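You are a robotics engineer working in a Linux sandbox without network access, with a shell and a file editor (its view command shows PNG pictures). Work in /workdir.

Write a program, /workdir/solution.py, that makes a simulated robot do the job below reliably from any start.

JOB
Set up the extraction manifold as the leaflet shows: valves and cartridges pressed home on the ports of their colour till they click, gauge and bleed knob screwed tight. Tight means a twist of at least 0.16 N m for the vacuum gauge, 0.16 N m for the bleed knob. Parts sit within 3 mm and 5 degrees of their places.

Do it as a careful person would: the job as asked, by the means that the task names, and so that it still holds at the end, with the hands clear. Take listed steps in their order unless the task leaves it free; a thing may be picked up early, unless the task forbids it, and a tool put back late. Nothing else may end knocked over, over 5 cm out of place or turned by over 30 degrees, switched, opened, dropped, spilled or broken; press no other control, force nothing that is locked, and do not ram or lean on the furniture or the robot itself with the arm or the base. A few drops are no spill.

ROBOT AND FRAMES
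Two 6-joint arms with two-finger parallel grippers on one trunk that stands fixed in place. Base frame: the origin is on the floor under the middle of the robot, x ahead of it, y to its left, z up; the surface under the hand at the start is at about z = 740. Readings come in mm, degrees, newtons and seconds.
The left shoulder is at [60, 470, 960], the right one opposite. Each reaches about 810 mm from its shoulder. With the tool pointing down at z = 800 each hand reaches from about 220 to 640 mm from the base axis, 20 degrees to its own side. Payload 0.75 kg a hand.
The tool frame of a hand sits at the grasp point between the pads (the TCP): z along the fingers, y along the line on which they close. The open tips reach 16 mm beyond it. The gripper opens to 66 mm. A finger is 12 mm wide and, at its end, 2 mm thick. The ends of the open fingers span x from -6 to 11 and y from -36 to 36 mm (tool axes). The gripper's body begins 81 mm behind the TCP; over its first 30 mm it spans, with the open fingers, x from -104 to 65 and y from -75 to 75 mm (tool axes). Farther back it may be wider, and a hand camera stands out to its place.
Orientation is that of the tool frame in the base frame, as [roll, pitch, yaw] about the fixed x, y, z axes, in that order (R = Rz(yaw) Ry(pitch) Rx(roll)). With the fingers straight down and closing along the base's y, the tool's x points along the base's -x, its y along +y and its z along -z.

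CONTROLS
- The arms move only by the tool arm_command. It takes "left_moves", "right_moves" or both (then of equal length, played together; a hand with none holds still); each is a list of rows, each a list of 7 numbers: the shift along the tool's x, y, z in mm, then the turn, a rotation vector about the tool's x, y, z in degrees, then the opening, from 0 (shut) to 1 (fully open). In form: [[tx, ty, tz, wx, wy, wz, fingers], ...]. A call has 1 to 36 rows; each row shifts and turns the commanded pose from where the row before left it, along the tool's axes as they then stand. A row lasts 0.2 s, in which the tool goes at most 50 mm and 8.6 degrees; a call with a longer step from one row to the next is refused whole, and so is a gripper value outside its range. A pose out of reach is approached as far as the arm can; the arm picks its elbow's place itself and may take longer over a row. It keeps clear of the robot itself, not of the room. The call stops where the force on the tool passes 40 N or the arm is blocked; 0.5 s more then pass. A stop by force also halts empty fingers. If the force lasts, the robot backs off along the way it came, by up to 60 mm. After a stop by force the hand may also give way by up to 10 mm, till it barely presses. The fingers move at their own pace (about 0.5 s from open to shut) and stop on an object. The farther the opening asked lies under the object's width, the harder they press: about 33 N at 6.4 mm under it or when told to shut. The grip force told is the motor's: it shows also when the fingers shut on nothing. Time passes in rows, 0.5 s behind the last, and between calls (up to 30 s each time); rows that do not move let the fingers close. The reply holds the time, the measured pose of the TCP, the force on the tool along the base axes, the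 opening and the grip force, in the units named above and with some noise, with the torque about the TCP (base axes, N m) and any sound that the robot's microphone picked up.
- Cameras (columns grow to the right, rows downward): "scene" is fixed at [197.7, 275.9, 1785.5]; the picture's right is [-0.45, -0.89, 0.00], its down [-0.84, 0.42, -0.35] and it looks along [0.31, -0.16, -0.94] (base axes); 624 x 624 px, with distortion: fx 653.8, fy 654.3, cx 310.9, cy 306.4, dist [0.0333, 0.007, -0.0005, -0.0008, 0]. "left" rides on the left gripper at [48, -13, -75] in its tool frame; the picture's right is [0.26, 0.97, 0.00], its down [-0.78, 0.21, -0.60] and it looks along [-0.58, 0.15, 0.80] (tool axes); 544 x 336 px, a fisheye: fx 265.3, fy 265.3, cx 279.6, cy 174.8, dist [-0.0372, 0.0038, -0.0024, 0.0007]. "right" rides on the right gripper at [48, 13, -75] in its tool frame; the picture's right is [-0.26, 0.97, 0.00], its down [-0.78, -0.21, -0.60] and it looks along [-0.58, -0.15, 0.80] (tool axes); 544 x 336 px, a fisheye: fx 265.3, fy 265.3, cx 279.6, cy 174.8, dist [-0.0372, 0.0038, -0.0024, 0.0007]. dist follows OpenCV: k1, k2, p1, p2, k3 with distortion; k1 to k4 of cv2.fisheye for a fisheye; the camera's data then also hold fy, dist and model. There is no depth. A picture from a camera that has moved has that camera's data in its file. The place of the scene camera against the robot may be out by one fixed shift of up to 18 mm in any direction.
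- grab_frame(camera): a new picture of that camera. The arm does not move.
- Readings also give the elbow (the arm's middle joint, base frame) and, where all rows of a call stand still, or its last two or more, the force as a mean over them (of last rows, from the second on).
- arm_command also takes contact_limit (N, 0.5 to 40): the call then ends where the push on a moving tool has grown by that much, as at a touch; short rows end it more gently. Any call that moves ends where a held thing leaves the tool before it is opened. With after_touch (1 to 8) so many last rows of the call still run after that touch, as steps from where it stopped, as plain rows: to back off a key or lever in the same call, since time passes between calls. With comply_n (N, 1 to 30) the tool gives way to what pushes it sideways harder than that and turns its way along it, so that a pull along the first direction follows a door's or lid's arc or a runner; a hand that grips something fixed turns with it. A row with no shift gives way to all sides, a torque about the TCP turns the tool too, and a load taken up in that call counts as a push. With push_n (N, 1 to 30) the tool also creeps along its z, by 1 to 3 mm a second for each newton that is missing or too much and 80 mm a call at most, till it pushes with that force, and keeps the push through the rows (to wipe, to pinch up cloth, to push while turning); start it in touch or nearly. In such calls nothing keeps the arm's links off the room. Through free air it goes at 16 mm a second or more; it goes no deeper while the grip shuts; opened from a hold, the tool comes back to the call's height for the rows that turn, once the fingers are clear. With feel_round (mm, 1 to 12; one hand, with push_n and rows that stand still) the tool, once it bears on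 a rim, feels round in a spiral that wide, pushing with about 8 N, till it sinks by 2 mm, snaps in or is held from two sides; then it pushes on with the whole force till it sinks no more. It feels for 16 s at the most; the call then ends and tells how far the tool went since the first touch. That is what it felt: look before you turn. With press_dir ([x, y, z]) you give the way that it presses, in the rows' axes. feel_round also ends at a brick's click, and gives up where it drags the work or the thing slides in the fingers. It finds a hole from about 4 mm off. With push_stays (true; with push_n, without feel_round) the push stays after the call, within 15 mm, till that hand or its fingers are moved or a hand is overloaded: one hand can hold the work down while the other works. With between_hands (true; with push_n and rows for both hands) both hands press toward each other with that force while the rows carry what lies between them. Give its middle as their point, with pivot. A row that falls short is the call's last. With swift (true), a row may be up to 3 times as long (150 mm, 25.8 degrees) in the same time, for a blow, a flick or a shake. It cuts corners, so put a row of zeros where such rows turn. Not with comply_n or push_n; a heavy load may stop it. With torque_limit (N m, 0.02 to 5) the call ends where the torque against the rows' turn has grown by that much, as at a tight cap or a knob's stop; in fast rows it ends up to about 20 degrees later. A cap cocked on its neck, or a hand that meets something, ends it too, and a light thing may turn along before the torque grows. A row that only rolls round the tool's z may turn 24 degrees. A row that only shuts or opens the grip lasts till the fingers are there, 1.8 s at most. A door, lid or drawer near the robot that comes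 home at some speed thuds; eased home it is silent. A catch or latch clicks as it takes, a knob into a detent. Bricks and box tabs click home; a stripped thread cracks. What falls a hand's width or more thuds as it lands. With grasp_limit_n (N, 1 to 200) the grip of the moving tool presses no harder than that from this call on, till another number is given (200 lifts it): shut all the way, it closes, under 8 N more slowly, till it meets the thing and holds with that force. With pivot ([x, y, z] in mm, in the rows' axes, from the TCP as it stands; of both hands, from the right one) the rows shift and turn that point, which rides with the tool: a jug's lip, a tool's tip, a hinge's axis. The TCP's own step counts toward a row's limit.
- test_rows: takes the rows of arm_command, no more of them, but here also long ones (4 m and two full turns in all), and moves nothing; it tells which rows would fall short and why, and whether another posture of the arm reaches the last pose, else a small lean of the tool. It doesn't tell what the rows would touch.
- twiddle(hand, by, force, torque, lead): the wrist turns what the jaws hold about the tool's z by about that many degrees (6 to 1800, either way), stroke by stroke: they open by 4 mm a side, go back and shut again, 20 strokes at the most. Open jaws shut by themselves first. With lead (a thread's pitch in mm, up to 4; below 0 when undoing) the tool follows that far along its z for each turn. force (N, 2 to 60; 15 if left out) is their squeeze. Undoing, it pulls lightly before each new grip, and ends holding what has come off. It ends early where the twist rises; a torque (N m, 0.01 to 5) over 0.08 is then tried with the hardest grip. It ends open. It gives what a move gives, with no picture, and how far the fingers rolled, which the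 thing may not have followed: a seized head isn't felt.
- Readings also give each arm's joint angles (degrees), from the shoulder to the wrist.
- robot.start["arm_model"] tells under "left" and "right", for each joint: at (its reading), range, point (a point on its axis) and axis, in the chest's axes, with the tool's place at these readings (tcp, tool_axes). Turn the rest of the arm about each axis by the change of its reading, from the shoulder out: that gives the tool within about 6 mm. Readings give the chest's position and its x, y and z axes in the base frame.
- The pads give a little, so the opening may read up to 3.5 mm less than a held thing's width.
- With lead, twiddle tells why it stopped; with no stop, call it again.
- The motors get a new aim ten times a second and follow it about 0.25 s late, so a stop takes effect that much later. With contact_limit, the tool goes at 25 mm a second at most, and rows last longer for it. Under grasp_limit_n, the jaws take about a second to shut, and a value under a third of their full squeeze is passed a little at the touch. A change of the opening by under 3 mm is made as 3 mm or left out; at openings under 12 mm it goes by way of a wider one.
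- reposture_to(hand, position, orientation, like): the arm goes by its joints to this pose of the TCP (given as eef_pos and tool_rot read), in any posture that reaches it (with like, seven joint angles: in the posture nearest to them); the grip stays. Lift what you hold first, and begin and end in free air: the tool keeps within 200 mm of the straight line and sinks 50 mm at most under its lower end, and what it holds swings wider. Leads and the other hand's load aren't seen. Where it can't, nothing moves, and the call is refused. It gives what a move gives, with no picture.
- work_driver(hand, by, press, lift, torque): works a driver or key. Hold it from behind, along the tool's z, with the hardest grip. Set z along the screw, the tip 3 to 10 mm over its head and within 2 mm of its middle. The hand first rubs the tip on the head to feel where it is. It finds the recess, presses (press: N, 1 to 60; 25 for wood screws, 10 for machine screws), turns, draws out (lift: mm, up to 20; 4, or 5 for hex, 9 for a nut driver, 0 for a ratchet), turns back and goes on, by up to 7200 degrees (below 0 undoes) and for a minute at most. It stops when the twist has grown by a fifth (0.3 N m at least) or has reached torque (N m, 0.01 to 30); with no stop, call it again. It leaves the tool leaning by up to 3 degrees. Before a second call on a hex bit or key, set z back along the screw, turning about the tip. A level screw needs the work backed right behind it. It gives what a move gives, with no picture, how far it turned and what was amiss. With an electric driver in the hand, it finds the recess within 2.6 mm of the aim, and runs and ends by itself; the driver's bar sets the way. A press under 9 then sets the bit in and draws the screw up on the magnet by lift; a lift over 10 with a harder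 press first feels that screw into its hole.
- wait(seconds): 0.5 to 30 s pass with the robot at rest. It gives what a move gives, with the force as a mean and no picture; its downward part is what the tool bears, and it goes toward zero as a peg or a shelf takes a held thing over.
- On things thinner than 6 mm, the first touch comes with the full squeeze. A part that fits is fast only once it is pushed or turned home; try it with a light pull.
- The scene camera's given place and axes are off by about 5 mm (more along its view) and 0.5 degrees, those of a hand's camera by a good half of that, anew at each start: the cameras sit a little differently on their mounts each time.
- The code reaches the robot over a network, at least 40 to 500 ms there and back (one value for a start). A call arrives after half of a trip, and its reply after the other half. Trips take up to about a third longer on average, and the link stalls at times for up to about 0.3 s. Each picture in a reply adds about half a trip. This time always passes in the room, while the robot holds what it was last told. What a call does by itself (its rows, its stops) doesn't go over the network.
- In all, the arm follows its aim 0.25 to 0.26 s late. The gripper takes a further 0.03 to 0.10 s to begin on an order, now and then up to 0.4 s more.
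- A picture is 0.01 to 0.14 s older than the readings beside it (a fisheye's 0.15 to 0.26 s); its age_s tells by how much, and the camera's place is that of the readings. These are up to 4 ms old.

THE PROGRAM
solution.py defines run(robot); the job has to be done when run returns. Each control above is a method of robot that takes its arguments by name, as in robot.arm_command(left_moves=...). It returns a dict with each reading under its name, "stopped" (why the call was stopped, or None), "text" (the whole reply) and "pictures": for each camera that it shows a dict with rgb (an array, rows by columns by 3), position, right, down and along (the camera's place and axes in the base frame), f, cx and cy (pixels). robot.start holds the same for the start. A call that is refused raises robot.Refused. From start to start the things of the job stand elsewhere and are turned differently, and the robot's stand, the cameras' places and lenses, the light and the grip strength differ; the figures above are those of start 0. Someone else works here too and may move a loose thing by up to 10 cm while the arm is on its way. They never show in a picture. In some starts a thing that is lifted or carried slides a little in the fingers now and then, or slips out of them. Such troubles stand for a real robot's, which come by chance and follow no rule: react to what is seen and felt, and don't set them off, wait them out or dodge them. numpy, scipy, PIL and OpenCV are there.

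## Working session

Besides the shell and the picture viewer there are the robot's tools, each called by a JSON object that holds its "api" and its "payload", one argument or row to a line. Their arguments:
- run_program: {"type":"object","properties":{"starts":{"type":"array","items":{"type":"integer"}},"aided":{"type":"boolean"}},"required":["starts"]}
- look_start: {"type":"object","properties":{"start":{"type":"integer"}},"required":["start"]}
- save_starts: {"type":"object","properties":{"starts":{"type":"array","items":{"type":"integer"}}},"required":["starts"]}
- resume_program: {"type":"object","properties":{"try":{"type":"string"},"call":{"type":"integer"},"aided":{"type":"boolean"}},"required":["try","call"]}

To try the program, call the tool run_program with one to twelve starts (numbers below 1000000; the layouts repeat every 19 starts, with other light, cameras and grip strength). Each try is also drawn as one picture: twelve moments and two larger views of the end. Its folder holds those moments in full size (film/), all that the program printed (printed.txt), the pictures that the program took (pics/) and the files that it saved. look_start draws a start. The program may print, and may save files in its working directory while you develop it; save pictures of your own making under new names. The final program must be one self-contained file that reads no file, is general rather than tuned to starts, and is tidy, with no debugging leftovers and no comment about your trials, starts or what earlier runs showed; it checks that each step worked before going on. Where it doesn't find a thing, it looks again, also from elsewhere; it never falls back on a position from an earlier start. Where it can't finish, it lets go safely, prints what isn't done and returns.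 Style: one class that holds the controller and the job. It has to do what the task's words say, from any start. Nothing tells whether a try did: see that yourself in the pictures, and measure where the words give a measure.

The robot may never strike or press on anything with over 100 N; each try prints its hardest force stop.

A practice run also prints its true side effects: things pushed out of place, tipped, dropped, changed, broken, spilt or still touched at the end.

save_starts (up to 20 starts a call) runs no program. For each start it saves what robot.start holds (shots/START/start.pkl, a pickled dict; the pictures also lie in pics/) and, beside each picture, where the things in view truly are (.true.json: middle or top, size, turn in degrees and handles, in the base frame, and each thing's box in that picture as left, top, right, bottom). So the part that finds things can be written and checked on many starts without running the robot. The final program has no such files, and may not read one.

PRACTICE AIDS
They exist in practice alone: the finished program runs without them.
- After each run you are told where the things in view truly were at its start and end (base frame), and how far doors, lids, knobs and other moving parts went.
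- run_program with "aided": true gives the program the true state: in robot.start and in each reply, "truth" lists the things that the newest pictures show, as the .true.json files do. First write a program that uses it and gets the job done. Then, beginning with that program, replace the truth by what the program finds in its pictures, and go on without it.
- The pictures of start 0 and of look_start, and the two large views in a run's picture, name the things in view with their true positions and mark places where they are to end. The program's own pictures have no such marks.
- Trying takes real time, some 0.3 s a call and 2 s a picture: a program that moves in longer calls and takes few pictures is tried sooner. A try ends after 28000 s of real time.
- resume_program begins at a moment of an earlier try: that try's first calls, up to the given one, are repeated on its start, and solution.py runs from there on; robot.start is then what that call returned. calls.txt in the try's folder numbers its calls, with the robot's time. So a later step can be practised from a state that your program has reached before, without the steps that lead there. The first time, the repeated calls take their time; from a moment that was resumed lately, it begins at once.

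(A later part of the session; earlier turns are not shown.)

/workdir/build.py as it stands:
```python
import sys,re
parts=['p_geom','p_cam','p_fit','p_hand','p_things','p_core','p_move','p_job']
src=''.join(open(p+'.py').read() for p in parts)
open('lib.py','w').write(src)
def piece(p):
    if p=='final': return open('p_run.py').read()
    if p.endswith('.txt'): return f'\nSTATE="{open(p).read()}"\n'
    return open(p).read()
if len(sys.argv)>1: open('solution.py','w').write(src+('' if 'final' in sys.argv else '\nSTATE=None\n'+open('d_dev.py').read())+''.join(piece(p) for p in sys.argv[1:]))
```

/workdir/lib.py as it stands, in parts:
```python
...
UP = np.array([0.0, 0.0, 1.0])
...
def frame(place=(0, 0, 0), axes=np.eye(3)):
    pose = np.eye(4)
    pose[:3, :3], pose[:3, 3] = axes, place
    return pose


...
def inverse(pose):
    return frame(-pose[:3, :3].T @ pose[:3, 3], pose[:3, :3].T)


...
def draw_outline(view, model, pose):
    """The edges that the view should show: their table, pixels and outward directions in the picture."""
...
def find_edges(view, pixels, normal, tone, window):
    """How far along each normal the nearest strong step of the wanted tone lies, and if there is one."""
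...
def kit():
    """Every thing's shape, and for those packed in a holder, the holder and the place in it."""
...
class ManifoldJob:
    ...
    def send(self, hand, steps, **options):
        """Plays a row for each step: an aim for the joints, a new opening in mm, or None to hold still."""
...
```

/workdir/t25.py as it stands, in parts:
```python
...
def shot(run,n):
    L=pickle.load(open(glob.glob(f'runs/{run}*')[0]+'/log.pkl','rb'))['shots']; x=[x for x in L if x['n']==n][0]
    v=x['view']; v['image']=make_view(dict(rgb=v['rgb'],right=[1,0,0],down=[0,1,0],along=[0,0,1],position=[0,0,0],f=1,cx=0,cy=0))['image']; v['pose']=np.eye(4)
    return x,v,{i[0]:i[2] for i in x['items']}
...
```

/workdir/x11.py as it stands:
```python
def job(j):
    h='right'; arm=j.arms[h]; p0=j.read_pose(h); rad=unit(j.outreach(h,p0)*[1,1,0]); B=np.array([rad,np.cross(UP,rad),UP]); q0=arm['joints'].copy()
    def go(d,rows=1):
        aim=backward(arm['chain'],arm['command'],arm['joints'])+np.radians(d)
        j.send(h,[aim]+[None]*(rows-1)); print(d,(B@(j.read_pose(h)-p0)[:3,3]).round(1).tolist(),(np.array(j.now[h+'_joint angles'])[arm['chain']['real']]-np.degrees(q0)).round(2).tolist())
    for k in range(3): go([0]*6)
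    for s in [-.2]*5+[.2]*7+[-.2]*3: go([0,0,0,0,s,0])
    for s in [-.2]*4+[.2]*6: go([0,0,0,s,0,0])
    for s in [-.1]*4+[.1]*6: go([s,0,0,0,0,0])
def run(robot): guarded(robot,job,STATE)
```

```bash
cd /workdir; grep -v '^$' runs/021_start0/printed.txt | cut -c1-200
```

```text
[0, 0, 0, 0, 0, 0] [-0.1, -0.1, 0.0] [-0.03, 0.02, -0.03, 0.01, 0.05, -0.06]
[0, 0, 0, 0, 0, 0] [-0.1, -0.0, 0.1] [-0.03, 0.02, -0.03, 0.01, 0.05, -0.06]
[0, 0, 0, 0, 0, 0] [-0.2, -0.1, 0.1] [-0.03, 0.02, -0.03, 0.01, 0.05, -0.06]
[0, 0, 0, 0, -0.2, 0] [-0.1, -0.0, 0.1] [-0.03, 0.02, -0.03, 0.11, 0.05, -0.16]
[0, 0, 0, 0, -0.2, 0] [0.6, 0.6, 0.6] [-0.03, 0.02, 0.07, 0.51, -0.25, -0.26]
[0, 0, 0, 0, -0.2, 0] [1.8, 0.5, 1.7] [-0.03, -0.08, 0.07, 0.51, -0.75, -0.26]
[0, 0, 0, 0, -0.2, 0] [1.8, 0.5, 1.6] [-0.03, -0.08, 0.07, 0.51, -0.85, -0.26]
[0, 0, 0, 0, -0.2, 0] [1.8, 0.4, 1.6] [-0.03, -0.08, 0.07, 0.51, -0.85, -0.26]
[0, 0, 0, 0, 0.2, 0] [1.8, 0.2, 1.7] [-0.03, -0.08, 0.07, 0.51, -0.85, -0.26]
[0, 0, 0, 0, 0.2, 0] [1.7, 0.1, 1.7] [-0.03, -0.08, 0.07, 0.41, -0.85, -0.26]
[0, 0, 0, 0, 0.2, 0] [1.1, 0.3, 0.1] [-0.03, -0.08, 0.37, 0.41, -1.05, -0.26]
[0, 0, 0, 0, 0.2, 0] [-0.6, 0.4, -1.4] [-0.03, -0.08, 0.47, 0.51, -0.45, -0.36]
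[0, 0, 0, 0, 0.2, 0] [-0.6, 0.1, -1.2] [-0.13, -0.08, 0.47, 0.61, -0.45, -0.46]
[0, 0, 0, 0, 0.2, 0] [-1.3, -0.0, -2.3] [-0.13, -0.08, 0.67, 0.61, -0.55, -0.46]
[0, 0, 0, 0, 0.2, 0] [-3.0, -0.2, -3.8] [-0.13, -0.08, 0.67, 0.61, 0.05, -0.56]
[0, 0, 0, 0, -0.2, 0] [-3.1, -0.3, -3.5] [-0.13, -0.08, 0.67, 0.61, 0.15, -0.66]
[0, 0, 0, 0, -0.2, 0] [-2.4, -0.2, -2.3] [-0.13, -0.08, 0.47, 0.61, 0.15, -0.66]
[0, 0, 0, 0, -0.2, 0] [-1.3, -0.4, -1.2] [-0.13, -0.08, 0.47, 0.61, -0.25, -0.66]
[0, 0, 0, -0.2, 0, 0] [-1.1, -0.6, -1.0] [-0.13, -0.18, 0.47, 0.61, -0.25, -0.66]
[0, 0, 0, -0.2, 0, 0] [-1.1, -0.6, -0.8] [-0.13, -0.18, 0.37, 0.61, -0.25, -0.66]
[0, 0, 0, -0.2, 0, 0] [-0.9, -2.8, -0.6] [-0.13, -0.18, 0.37, -0.39, -0.25, -0.26]
[0, 0, 0, -0.2, 0, 0] [-0.8, -2.8, -0.4] [-0.13, -0.18, 0.37, -0.49, -0.25, -0.16]
[0, 0, 0, 0.2, 0, 0] [-0.7, -2.8, -0.1] [-0.13, -0.18, 0.37, -0.49, -0.35, -0.16]
[0, 0, 0, 0.2, 0, 0] [0.2, -2.1, 0.4] [-0.13, -0.18, 0.37, -0.19, -0.55, -0.16]
[0, 0, 0, 0.2, 0, 0] [0.2, -2.0, 0.6] [-0.13, -0.18, 0.37, -0.19, -0.55, -0.16]
[0, 0, 0, 0.2, 0, 0] [0.3, -1.8, 0.7] [-0.13, -0.18, 0.37, -0.09, -0.55, -0.16]
[0, 0, 0, 0.2, 0, 0] [0.3, -0.3, 0.9] [-0.13, -0.18, 0.27, 0.81, -0.55, -0.56]
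[0, 0, 0, 0.2, 0, 0] [0.4, -0.4, 1.0] [-0.23, -0.18, 0.27, 0.91, -0.55, -0.56]
[-0.1, 0, 0, 0, 0, 0] [0.4, -0.4, 1.2] [-0.23, -0.18, 0.27, 0.91, -0.55, -0.66]
[-0.1, 0, 0, 0, 0, 0] [0.4, -2.0, 1.4] [-0.33, -0.18, 0.27, 1.01, -0.55, -0.56]
[-0.1, 0, 0, 0, 0, 0] [0.4, -2.2, 1.2] [-0.33, -0.18, 0.27, 1.01, -0.55, -0.46]
[-0.1, 0, 0, 0, 0, 0] [0.2, -3.5, 1.1] [-0.53, -0.18, 0.37, 1.01, -0.55, -0.46]
[0.1, 0, 0, 0, 0, 0] [0.1, -3.6, 1.1] [-0.53, -0.18, 0.37, 1.01, -0.55, -0.46]
[0.1, 0, 0, 0, 0, 0] [0.2, -3.7, 1.1] [-0.53, -0.18, 0.37, 1.01, -0.55, -0.46]
[0.1, 0, 0, 0, 0, 0] [0.2, -3.5, 1.2] [-0.43, -0.18, 0.37, 0.71, -0.55, -0.16]
[0.1, 0, 0, 0, 0, 0] [0.2, -2.5, 1.2] [-0.33, -0.18, 0.37, 0.61, -0.65, 0.04]
[0.1, 0, 0, 0, 0, 0] [-0.8, -1.6, -1.0] [-0.33, -0.28, 0.77, 1.01, -0.85, -0.36]
[0.1, 0, 0, 0, 0, 0] [-0.6, -0.6, -1.0] [-0.23, -0.28, 0.77, 1.01, -0.95, -0.36]
== MARK end call 124 t=199.1
```

```bash
cd /workdir && python3 - <<'E'
s=open('x11.py').read()
s=s.replace("j.send(h,[aim]+[None]*(rows-1));","w=np.radians([0,0,0,0,0,2.0]); j.send(h,[aim+w,aim-w,aim]);")
open('x11.py','w').write(s)
E
python3 build.py runs/018_start0/state_86.txt x11.py
```

```text
(no output)
```

{"api": "resume_program", "payload": {
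  "try": "018_start0",
  "call": 86
}}

```text
start 0: the program ran to its end; ended at 216 s after 38 calls; force stops 0; side effects: sp valve blue is still touched; picture: runs/022_start0/film.png
truly, at the start (base frame, mm): vial rack middle [391.0, 325.0, 781.0], turned -103.0 degrees; amber vial middle [555.0, 358.0, 782.0], turned -115.0 degrees; amber vial middle [536.0, 317.0, 782.0], turned -115.0 degrees; amber vial middle [517.0, 275.0, 782.0], turned -115.0 degrees; amber vial middle [497.0, 233.0, 782.0], turned -115.0 degrees; manifold lid middle [739.0, 365.0, 760.0], turned -97.0 degrees; flow valve middle [463.0, -269.0, 764.0], turned -110.0 degrees; flow valve middle [495.0, -183.0, 764.0], turned -110.0 degrees; flow valve middle [447.0, -312.0, 764.0], turned -110.0 degrees; flow valve middle [479.0, -226.0, 764.0], turned -110.0 degrees; extraction cartridge middle [526.0, -243.0, 786.0], turned -110.0 degrees; extraction cartridge middle [494.0, -329.0, 787.0], turned -110.0 degrees; extraction cartridge middle [542.0, -200.0, 786.0], turned -110.0 degrees; extraction cartridge middle [510.0, -286.0, 787.0], turned -110.0 degrees; vacuum gauge middle [613.0, -227.0, 757.0], turned -79.0 degrees; bleed knob middle [661.0, -311.0, 750.0], turned -106.0 degrees
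truly, at the end (base frame, mm): vial rack middle [391.0, 325.0, 781.0], turned -103.0 degrees; amber vial middle [555.0, 358.0, 782.0], turned -115.0 degrees; amber vial middle [536.0, 317.0, 782.0], turned -115.0 degrees; amber vial middle [517.0, 275.0, 782.0], turned -115.0 degrees; amber vial middle [497.0, 233.0, 782.0], turned -115.0 degrees; manifold lid middle [536.0, 69.0, 858.0], turned -90.0 degrees; flow valve middle [495.0, -183.0, 764.0], turned -110.0 degrees; flow valve middle [537.0, -4.0, 884.0], turned -66.0 degrees; extraction cartridge middle [494.0, -329.0, 787.0], turned -110.0 degrees; extraction cartridge middle [542.0, -200.0, 786.0], turned -110.0 degrees; vacuum gauge middle [613.0, -227.0, 757.0], turned -79.0 degrees; bleed knob middle [661.0, -311.0, 750.0], turned -106.0 degrees; glass vacuum tank middle [535.0, 40.0, 792.0], turned -90.0 degrees; leaflet middle [819.0, -20.0, 873.0], turned -96.0 degrees; cartridge block middle [494.0, -256.0, 749.0], turned -110.0 degrees; vial block middle [526.0, 296.0, 749.0], turned -115.0 degrees
```

```bash
cd /workdir; grep -v '^$' runs/022_start0/printed.txt | cut -c1-200
```

```text
[0, 0, 0, 0, 0, 0] [0.4, 0.4, 0.4] [-0.03, 0.05, -0.1, 0.21, -0.12, -0.67]
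[0, 0, 0, 0, 0, 0] [0.4, -0.7, 0.3] [-0.13, 0.05, -0.1, 0.21, -0.12, -0.37]
[0, 0, 0, 0, 0, 0] [0.7, -0.8, 0.0] [-0.13, 0.05, 0.1, 0.11, -0.52, -0.47]
[0, 0, 0, 0, -0.2, 0] [0.4, -0.5, -0.8] [-0.13, 0.05, 0.3, 0.31, -0.52, -0.67]
[0, 0, 0, 0, -0.2, 0] [0.4, -1.4, -0.8] [-0.13, -0.05, 0.3, 0.01, -0.62, -0.17]
[0, 0, 0, 0, -0.2, 0] [1.1, -0.6, 0.1] [-0.13, -0.05, 0.3, 0.31, -0.82, -0.67]
[0, 0, 0, 0, -0.2, 0] [1.8, -0.4, 1.0] [-0.13, -0.05, 0.1, 0.41, -0.82, -0.97]
[0, 0, 0, 0, -0.2, 0] [3.0, -0.6, 2.3] [-0.13, -0.05, 0.1, 0.31, -1.32, -0.57]
[0, 0, 0, 0, 0.2, 0] [2.5, -0.6, 1.9] [-0.13, -0.05, 0.1, 0.31, -1.12, -0.37]
[0, 0, 0, 0, 0.2, 0] [1.9, -0.8, 1.5] [-0.13, -0.05, 0.1, 0.31, -0.82, -0.67]
[0, 0, 0, 0, 0.2, 0] [1.6, -0.4, 1.0] [-0.13, -0.05, 0.2, 0.51, -0.82, -0.97]
[0, 0, 0, 0, 0.2, 0] [0.5, -0.8, 0.3] [-0.13, -0.05, 0.2, 0.41, -0.52, -0.87]
[0, 0, 0, 0, 0.2, 0] [0.1, -1.4, 0.8] [-0.13, -0.05, 0.0, 0.11, -0.02, -0.17]
[0, 0, 0, 0, 0.2, 0] [0.2, -0.9, 0.9] [-0.13, -0.05, 0.0, 0.31, -0.12, -0.77]
[0, 0, 0, 0, 0.2, 0] [-0.5, -1.2, 0.4] [-0.13, -0.05, 0.1, 0.31, -0.02, -0.37]
[0, 0, 0, 0, -0.2, 0] [-0.5, -0.9, 0.3] [-0.13, -0.05, 0.1, 0.51, -0.02, -0.47]
[0, 0, 0, 0, -0.2, 0] [0.0, -1.1, 0.8] [-0.13, -0.05, 0.1, 0.41, -0.22, -0.67]
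[0, 0, 0, 0, -0.2, 0] [0.3, -1.4, 0.9] [-0.13, -0.05, 0.1, 0.11, -0.22, -0.47]
[0, 0, 0, -0.2, 0, 0] [1.1, -2.0, 1.2] [-0.13, -0.15, 0.2, -0.09, -0.62, -0.37]
[0, 0, 0, -0.2, 0, 0] [0.9, -1.6, 1.0] [-0.13, -0.15, 0.2, 0.11, -0.52, -0.57]
[0, 0, 0, -0.2, 0, 0] [0.6, -3.0, 0.8] [-0.13, -0.15, 0.2, -0.59, -0.42, 0.03]
[0, 0, 0, -0.2, 0, 0] [1.0, -2.7, 1.2] [-0.13, -0.15, 0.2, -0.59, -0.62, -0.67]
[0, 0, 0, 0.2, 0, 0] [0.6, -2.3, 1.0] [-0.13, -0.15, 0.2, -0.29, -0.52, -0.77]
[0, 0, 0, 0.2, 0, 0] [0.6, -1.3, 1.2] [-0.13, -0.15, 0.2, 0.21, -0.52, -0.87]
[0, 0, 0, 0.2, 0, 0] [0.8, -2.5, 1.1] [-0.13, -0.15, 0.3, -0.19, -0.72, -0.17]
[0, 0, 0, 0.2, 0, 0] [0.1, -1.8, 0.7] [-0.13, -0.15, 0.4, -0.09, -0.62, -0.07]
[0, 0, 0, 0.2, 0, 0] [0.3, -0.1, 0.6] [-0.13, -0.15, 0.4, 0.81, -0.62, -0.67]
[0, 0, 0, 0.2, 0, 0] [0.1, -0.1, 0.6] [-0.13, -0.15, 0.4, 0.81, -0.52, -0.97]
[-0.1, 0, 0, 0, 0, 0] [-0.2, -0.8, 0.9] [-0.23, -0.15, 0.3, 0.71, -0.52, -0.57]
[-0.1, 0, 0, 0, 0, 0] [0.1, -1.6, 0.8] [-0.23, -0.15, 0.3, 0.71, -0.52, -0.57]
[-0.1, 0, 0, 0, 0, 0] [0.1, -1.9, 1.0] [-0.33, -0.25, 0.3, 0.81, -0.52, -0.77]
[-0.1, 0, 0, 0, 0, 0] [0.2, -3.8, 1.2] [-0.33, -0.25, 0.3, 0.31, -0.42, 0.03]
[0.1, 0, 0, 0, 0, 0] [0.1, -2.8, 1.7] [-0.43, -0.25, 0.2, 0.71, -0.22, -0.77]
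[0.1, 0, 0, 0, 0, 0] [0.6, -2.8, 2.1] [-0.43, -0.25, 0.2, 0.91, -0.52, -0.97]
[0.1, 0, 0, 0, 0, 0] [0.4, -2.3, 1.3] [-0.33, -0.25, 0.4, 0.81, -0.72, -0.47]
[0.1, 0, 0, 0, 0, 0] [0.4, -2.6, 1.4] [-0.33, -0.25, 0.4, 0.61, -0.72, -0.27]
[0.1, 0, 0, 0, 0, 0] [0.4, -1.2, 1.1] [-0.23, -0.25, 0.4, 0.81, -0.72, -0.77]
[0.1, 0, 0, 0, 0, 0] [-0.8, -0.6, 0.3] [-0.13, -0.25, 0.4, 0.41, -0.32, -0.27]
== MARK end call 124 t=215.8
```

```bash
cd /workdir && cat > t28.py <<'E'
from t25 import *
import lib
things,packed=kit()
np.set_printoptions(precision=2,suppress=True,linewidth=200)
for r,ns in (('017',(67,69,71,73)),('018',(67,69,71,73))):
  for n in ns:
    x,v,P=shot(r,n); out=[]
    for name,(ho,at) in packed.items():
        if ho!='tray': continue
        pose=P['tray']@frame(at); m=things[name]; eye=inverse(pose)[:3,3]
        t,px,nr=draw_outline(v,m,pose)
        if len(t)<10: continue
        miss,found=find_edges(v,px,nr,t[:,15:],2.0); d=np.linalg.norm(eye-[0,0,20]); wall=np.abs(t[:,5])>.9; sidev=np.sign(t[:,6:9]@np.cross(UP,eye))
        g=lambda k:(np.median(miss[k&found])*d/265 if (k&found).sum()>2 else np.nan)
        a,b=g(wall&(sidev>0)),g(wall&(sidev<0)); zs=sorted(set(t[~wall,2].round(1)))
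        rest=[]
        for z in zs:
            for far in (0,1):
              for big in (0,1):
                k=~wall&(np.abs(t[:,2]-z)<.1)&((t[:,:2]@eye[:2]<0)==far)&((np.hypot(t[:,0],t[:,1])>7)==big)
                if k.sum()>2: rest.append(f"z{z:.0f}{'far' if far else 'near'}{'' if big else '-in'} {g(k):.2f}")
        print(r,n,name[:9].ljust(9),f'd={d:.0f} r+{(a+b)/2:.2f} side {(a-b)/2:.2f}',' | '.join(rest))
E
python3 t28.py | grep ' v\|valv' | cut -c1-200;  python3 t28.py | grep -v ' v\|valv' | cut -c1-220 | head -20
```

```text
017 67 yellow va d=216 r+0.02 side -0.05 z10near 0.14 | z31near-in 0.31 | z31near 0.05 | z31far-in -0.55 | z31far -0.07
017 67 blue valv d=191 r+0.15 side -0.07 z10near 0.12 | z31near-in 0.22 | z31near -0.05 | z31far-in -0.59 | z31far 0.06
017 67 red valve d=174 r+0.16 side -0.12 z10near 0.09 | z31near-in 0.26 | z31near -0.08 | z31far-in -0.41 | z31far 0.06
017 67 green val d=169 r+nan side nan z31near-in 0.32 | z31near -0.18 | z31far-in -0.49 | z31far 0.01
017 69 yellow va d=162 r+0.09 side -0.05 z10near 0.19 | z31near-in 0.11 | z31near -0.16 | z31far-in -0.78 | z31far -0.03
017 69 blue valv d=135 r+0.17 side -0.04 z10near 0.16 | z31near-in 0.37 | z31near 0.08 | z31far-in -0.54 | z31far 0.12
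017 69 red valve d=119 r+0.21 side -0.10 z10near 0.27 | z31near-in 0.26 | z31near -0.15 | z31far-in -0.44 | z31far 0.12
017 69 green val d=120 r+0.04 side -0.10 z31near-in 0.47 | z31near -0.22 | z31far-in -0.54 | z31far 0.01
017 71 yellow va d=140 r+nan side nan z10near 0.29
017 71 blue valv d=111 r+0.16 side 0.06 z10near 0.25 | z31near-in 0.23 | z31near -0.14 | z31far-in -0.55 | z31far 0.06
017 71 red valve d=96 r+0.18 side -0.16 z10near 0.21 | z31near-in 0.26 | z31near -0.07 | z31far-in -0.43 | z31far 0.09
017 71 green val d=101 r+nan side nan z10near nan | z31near-in 0.28 | z31near -0.29 | z31far-in -0.67 | z31far 0.21
017 73 yellow va d=137 r+nan side nan z10near 0.43
017 73 blue valv d=106 r+0.07 side -0.02 z10near 0.23 | z31near-in 0.09 | z31near -0.24 | z31far-in -0.62 | z31far 0.05
017 73 red valve d=89 r+0.20 side -0.21 z10near 0.24 | z31near-in 0.20 | z31near -0.17 | z31far-in -0.50 | z31far 0.20
017 73 green val d=94 r+nan side nan z10near 0.35 | z31near-in 0.14 | z31near -0.17 | z31far-in -0.55 | z31far 0.28
018 67 yellow va d=209 r+0.10 side -0.14 z10near 0.21 | z31near-in 0.31 | z31near 0.02 | z31far-in -0.59 | z31far -0.00
018 67 blue valv d=196 r+0.16 side 0.00 z10near 0.16 | z31near-in 0.30 | z31near 0.01 | z31far-in -0.63 | z31far 0.04
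018 67 red valve d=193 r+0.10 side 0.06 z10near 0.21 | z31near-in 0.28 | z31near -0.01 | z31far-in -0.71 | z31far 0.00
018 67 green val d=202 r+-0.12 side -0.03 z10near 0.21 | z31near-in 0.30 | z31near -0.03 | z31far-in -0.58 | z31far 0.01
018 69 yellow va d=148 r+0.17 side -0.15 z10near 0.23 | z31near-in 0.20 | z31near 0.09 | z31far-in -0.73 | z31far 0.04
018 69 blue valv d=134 r+0.15 side -0.09 z10near 0.24 | z31near-in 0.23 | z31near 0.02 | z31far-in -0.59 | z31far 0.12
018 69 red valve d=134 r+0.20 side -0.07 z10near 0.30 | z31near-in 0.40 | z31near -0.06 | z31far-in -0.49 | z31far 0.07
018 69 green val d=150 r+0.01 side 0.02 z10near 0.28 | z31near-in 0.25 | z31near -0.03 | z31far-in -0.74 | z31far -0.04
018 71 yellow va d=125 r+0.16 side -0.17 z10near 0.40 | z31near-in 0.21 | z31near 0.08 | z31far-in -0.78 | z31far 0.01
018 71 blue valv d=109 r+0.12 side -0.08 z10near 0.44 | z31near-in 0.39 | z31near 0.19 | z31far-in -0.81 | z31far 0.07
018 71 red valve d=112 r+0.19 side -0.17 z10near 0.41 | z31near-in 0.30 | z31near 0.05 | z31far-in -0.54 | z31far 0.02
018 71 green val d=132 r+0.10 side -0.05 z10near 0.55 | z31near-in 0.26 | z31near -0.03 | z31far-in -0.81 | z31far -0.03
018 73 yellow va d=114 r+nan side nan z10near 0.54
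018 73 blue valv d=97 r+0.08 side -0.09 z10near 0.59 | z31near-in 0.35 | z31near -0.09 | z31far-in nan | z31far -0.02
018 73 red valve d=100 r+0.17 side -0.03 z10near 0.53 | z31near-in 0.31 | z31near 0.39 | z31far -0.15
018 73 green val d=122 r+0.06 side -0.06 z10near 0.78 | z31near-in 0.32 | z31near 0.27 | z31far-in 0.32 | z31far 0.06
017 67 green car d=243 r+0.14 side 0.10 z33near -0.03 | z64near -0.03 | z75near-in 0.01 | z75near 0.58 | z75far-in -0.20 | z75far -0.01
017 67 red cartr d=220 r+0.29 side 0.05 z33near 0.10 | z64near -0.14 | z75near-in 0.07 | z75near 0.07 | z75far-in 0.09 | z75far 0.03
017 67 blue cart d=206 r+0.18 side 0.01 z33near 0.14 | z64near -0.12 | z75near-in 0.07 | z75near 0.11 | z75far-in 0.20 | z75far 0.09
017 67 yellow ca d=201 r+0.16 side -0.04 z33near 0.15 | z64near -0.24 | z75near-in 0.04 | z75near -0.06 | z75far-in 0.18 | z75far 0.08
017 69 green car d=190 r+0.18 side 0.14 z33near 0.08 | z64near -0.06 | z75near-in -0.05 | z75near 0.50 | z75far-in -0.35 | z75far 0.08
017 69 red cartr d=168 r+0.31 side 0.11 z33near 0.08 | z64near -0.19 | z75near-in -0.08 | z75near 0.22 | z75far-in -0.10 | z75far 0.20
017 69 blue cart d=155 r+0.30 side -0.09 z33near 0.20 | z64near -0.24
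017 69 yellow ca d=156 r+0.24 side -0.03 z33near 0.19 | z64near -0.31 | z75near-in -0.16 | z75near 0.04 | z75far-in -0.09 | z75far 0.17
017 71 green car d=170 r+0.21 side 0.20 z33near 0.27 | z64near -0.02 | z75near-in -0.61 | z75near 0.62 | z75far-in -0.07 | z75far 0.12
017 71 blue cart d=135 r+0.25 side -0.08 z33near 0.15
017 71 yellow ca d=139 r+0.25 side -0.15 z33near 0.16 | z64near -0.36 | z75near-in -0.13 | z75near 0.25 | z75far-in -0.08 | z75far 0.13
017 73 green car d=167 r+0.21 side 0.06 z33near 0.13 | z64near -0.06 | z75near 0.79
017 73 red cartr d=142 r+nan side nan z75near 0.23 | z75far nan
017 73 blue cart d=130 r+0.26 side -0.09 z33near 0.08
017 73 yellow ca d=134 r+0.28 side -0.18 z33near 0.00 | z64near -0.67 | z75near-in -0.88 | z75near 0.07 | z75far-in -0.51 | z75far 0.53
018 67 green car d=245 r+0.23 side 0.11 z33near 0.12 | z64near 0.01 | z75near-in 0.08 | z75near 0.18 | z75far-in -0.10 | z75far 0.17
018 67 red cartr d=234 r+0.16 side 0.08 z33near 0.03 | z64near -0.18 | z75near-in -0.07 | z75near 0.06 | z75far-in -0.07 | z75far -0.05
018 67 blue cart d=232 r+0.20 side 0.01 z33near 0.14 | z64near -0.14 | z75near-in -0.01 | z75near 0.15 | z75far-in -0.05 | z75far 0.12
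018 67 yellow ca d=239 r+0.24 side 0.13 z33near 0.06 | z64near -0.10 | z75near-in -0.24 | z75near 0.09 | z75far-in 0.06 | z75far 0.06
018 69 green car d=186 r+0.24 side 0.00 z33near 0.09 | z64near -0.15 | z75near-in -0.20 | z75near 0.38 | z75far-in -0.23 | z75far 0.18
```

```bash
cd /workdir && ls && wc -l p_*.py d_dev.py build.py && cat build.py d_dev.py
```

```text
G.pkl
ba.py
build.py
d_dev.py
dv.py
fits.pkl
lag.pkl
lib.py
m_dev.py
mounts.pkl
old
p_cam.py
p_core.py
p_fit.py
p_geom.py
p_hand.py
p_job.py
p_move.py
p_things.py
pics
runs
shots
show.py
solution.py
start0
t1.py
t10.py
t11.py
t12.py
t13.py
t14.py
t15.py
t16.py
t17.py
t18.py
t19.py
t2.py
t20.py
t21.py
t22.py
t23.py
t24.py
t25.py
t26.py
t27.py
t28.py
t3.py
t4.py
t5.py
t6.py
t7.py
t8.py
t9.py
t_ortho.py
v
vz.py
x1.py
x10.py
x11.py
x2.py
x3.py
x4.py
x5.py
x6.py
x7.py
x8.py
x9.py
xbase.py
   64 p_cam.py
  212 p_core.py
  213 p_fit.py
  144 p_geom.py
   81 p_hand.py
  123 p_job.py
  153 p_move.py
  104 p_things.py
   69 d_dev.py
    9 build.py
 1172 total
import sys,re
parts=['p_geom','p_cam','p_fit','p_hand','p_things','p_core','p_move','p_job']
src=''.join(open(p+'.py').read() for p in parts)
open('lib.py','w').write(src)
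def piece(p):
    if p=='final': return open('p_run.py').read()
    if p.endswith('.txt'): return f'\nSTATE="{open(p).read()}"\n'
    return open(p).read()
if len(sys.argv)>1: open('solution.py','w').write(src+('' if 'final' in sys.argv else '\nSTATE=None\n'+open('d_dev.py').read())+''.join(piece(p) for p in sys.argv[1:]))

import pickle, base64, time, zlib
np.set_printoptions(precision=1,suppress=True,linewidth=200)
def overlay(view,items,scale=2):
    im=cv2.resize((255*(view['rgb']/255.)**.8).astype(np.uint8),None,fx=scale,fy=scale,interpolation=cv2.INTER_CUBIC)
    for model,pose in items:
        t,px,n=draw_outline(view,model,pose)
        if not len(t): continue
        miss,found=find_edges(view,px,n,t[:,15:],1.5)
        for p,m,f in zip(px,miss,found):
            cv2.circle(im,tuple(np.rint(((p+.5)*scale-.5)*16).astype(int)),16,(0,255,0) if f and abs(m)<1 else (255,0,255),-1,cv2.LINE_AA,4)
    return im
class Spy:
    def __init__(s,robot): s.r=robot; s.n=0; s.start=robot.start; s.Refused=robot.Refused; s.truth=robot.start.get('truth'); s.calls=[]
    def __getattr__(s,k):
        def f(**kw):
            r=getattr(s.r,k)(**kw); s.n+=1
            if r.get('truth'): s.truth=r['truth']
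            s.calls.append((s.n,k,kw,{a:b for a,b in r.items() if a!='pictures'}))
            if k!='grab_frame':
                ex=[l for l in r['text'].split('\n') if l and not l.startswith(('left_','right_','time','chest','left joints','right joints','stops so far','stopped in'))]
                if ex or r['stopped']: print(f'   [{s.n}] t={r["time"]} stopped={r["stopped"]}',ex)
            return r
        return f
TN={'vial':'amber vial','rack':'vial rack','lid':'manifold lid','valve':'flow valve','cartridge':'extraction cartridge','gauge':'vacuum gauge','knob':'bleed knob','tank':'glass vacuum tank'}
class Dev(ManifoldJob):
    def __init__(s,robot,state=None):
        robot=Spy(robot); s.shots=[]
        if state:
            s.__dict__.update(pickle.loads(zlib.decompress(base64.b64decode(state)))); s.robot=robot; robot.n=s.n0; s.shapes,s.packed=kit()
            for a in s.arms.values(): p=a['chain']['points']; a['chain']['links']=(np.linalg.norm(p[2]-p[1]),np.linalg.norm(p[4]-p[2]))
            if 'left_eef_pos' in robot.start: s.take_in(robot.start)
        else: ManifoldJob.__init__(s,robot)
    def state(s):
        d={k:v for k,v in s.__dict__.items() if k not in('robot','shots','shapes','packed','view')}; d['now']={k:v for k,v in s.now.items() if k!='pictures'}; d['n0']=s.robot.n; return d
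    def mark(s,tag):
        open(f'state_{s.robot.n}.txt','w').write(base64.b64encode(zlib.compress(pickle.dumps(s.state()))).decode()); print(f'== MARK {tag} call {s.robot.n} t={s.now["time"]}')
    def snap(s,camera):
        v=ManifoldJob.snap(s,camera); s.shots.append(dict(n=s.robot.n,view={k:x for k,x in v.items() if k!='image'},state=zlib.compress(pickle.dumps(s.state())),truth=s.robot.truth,items=[])); return v
    def true(s,name):
        k=[v for a,v in TN.items() if a in name]; T=[t for t in s.robot.truth or [] if k and t['name']==k[0]]
        if not T: return ''
        c=carry(s.pose(name),UP*height_of(s.shapes[name])/2); t=min(T,key=lambda t:np.linalg.norm(c-t['centre']))
        return f"true {t['centre']} yaw {t['yaw']} tilt {t['tilt']} z {t['foot_top_z']} est-true {c-t['centre']}"
    def measure(s,view,name,least=0.6,model=None,leeway=None):
        global locate
        got=[]; keep=locate
        def spy(*a):
            got.append(keep(*a)); return got[-1]
        model=model or s.outline(view,name); locate=spy; cam=view['camera']; a=inverse(s.pose(cam))@s.pose(name); c0=s.pose(cam)
        ok=ManifoldJob.measure(s,view,name,least,model,leeway); locate=keep; f=got[-1]
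        b=inverse(s.pose(cam))@s.pose(name); d=gap_between(c0@a,c0@b)
        print(f"  [{s.robot.n}] {cam[:5]} {name}: {'ok' if ok else 'FAIL'}",*[f and f"{f['share']:.2f}/{f['count']}/s{f['surprise']:.0f}" for f in got],d[:3],np.degrees(d[3:]), s.true(name) if name in s.shapes and (s.nodes[name]['parent'] in HANDS or not ok) else '')
        s.shots[-1]['items'].append((name,model,b if ok or not f else inverse(c0)@f['pose'],ok,view['free']))
        return ok
    def plan(s,*a):
        h=ManifoldJob.plan(s,*a); print('plan',a[1],{k:round(float(v),1) for k,v in h.items()}); return h
    def tell(s,tag,hand,goal=None):
        p=s.pose(hand); n=s.held(hand)
        print(f"[{s.robot.n}] {tag}: t={s.now['time']} pinch",carry(p,PINCH),'miss',None if goal is None else carry(goal,PINCH)-carry(p,PINCH),'F',s.now.get(hand+'_mean force',s.now[hand+'_contact_force']),'T',s.now[hand+'_wrist_torque'],'gap',s.gap(hand),s.now[hand+'_grasp_force'])
    def done(s):
        for x in s.shots: x['items']=[(a,b,c,d,np.packbits(e)) for a,b,c,d,e in x['items']]
        pickle.dump(dict(shots=s.shots,calls=s.robot.calls),open('log.pkl','wb'))
def guarded(robot,f,state=None):
    j=Dev(robot,state)
    try: f(j)
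    except Exception:
        import traceback; print(traceback.format_exc()[-900:])
    j.mark('end'); j.done(); print('\n'*3000)
```

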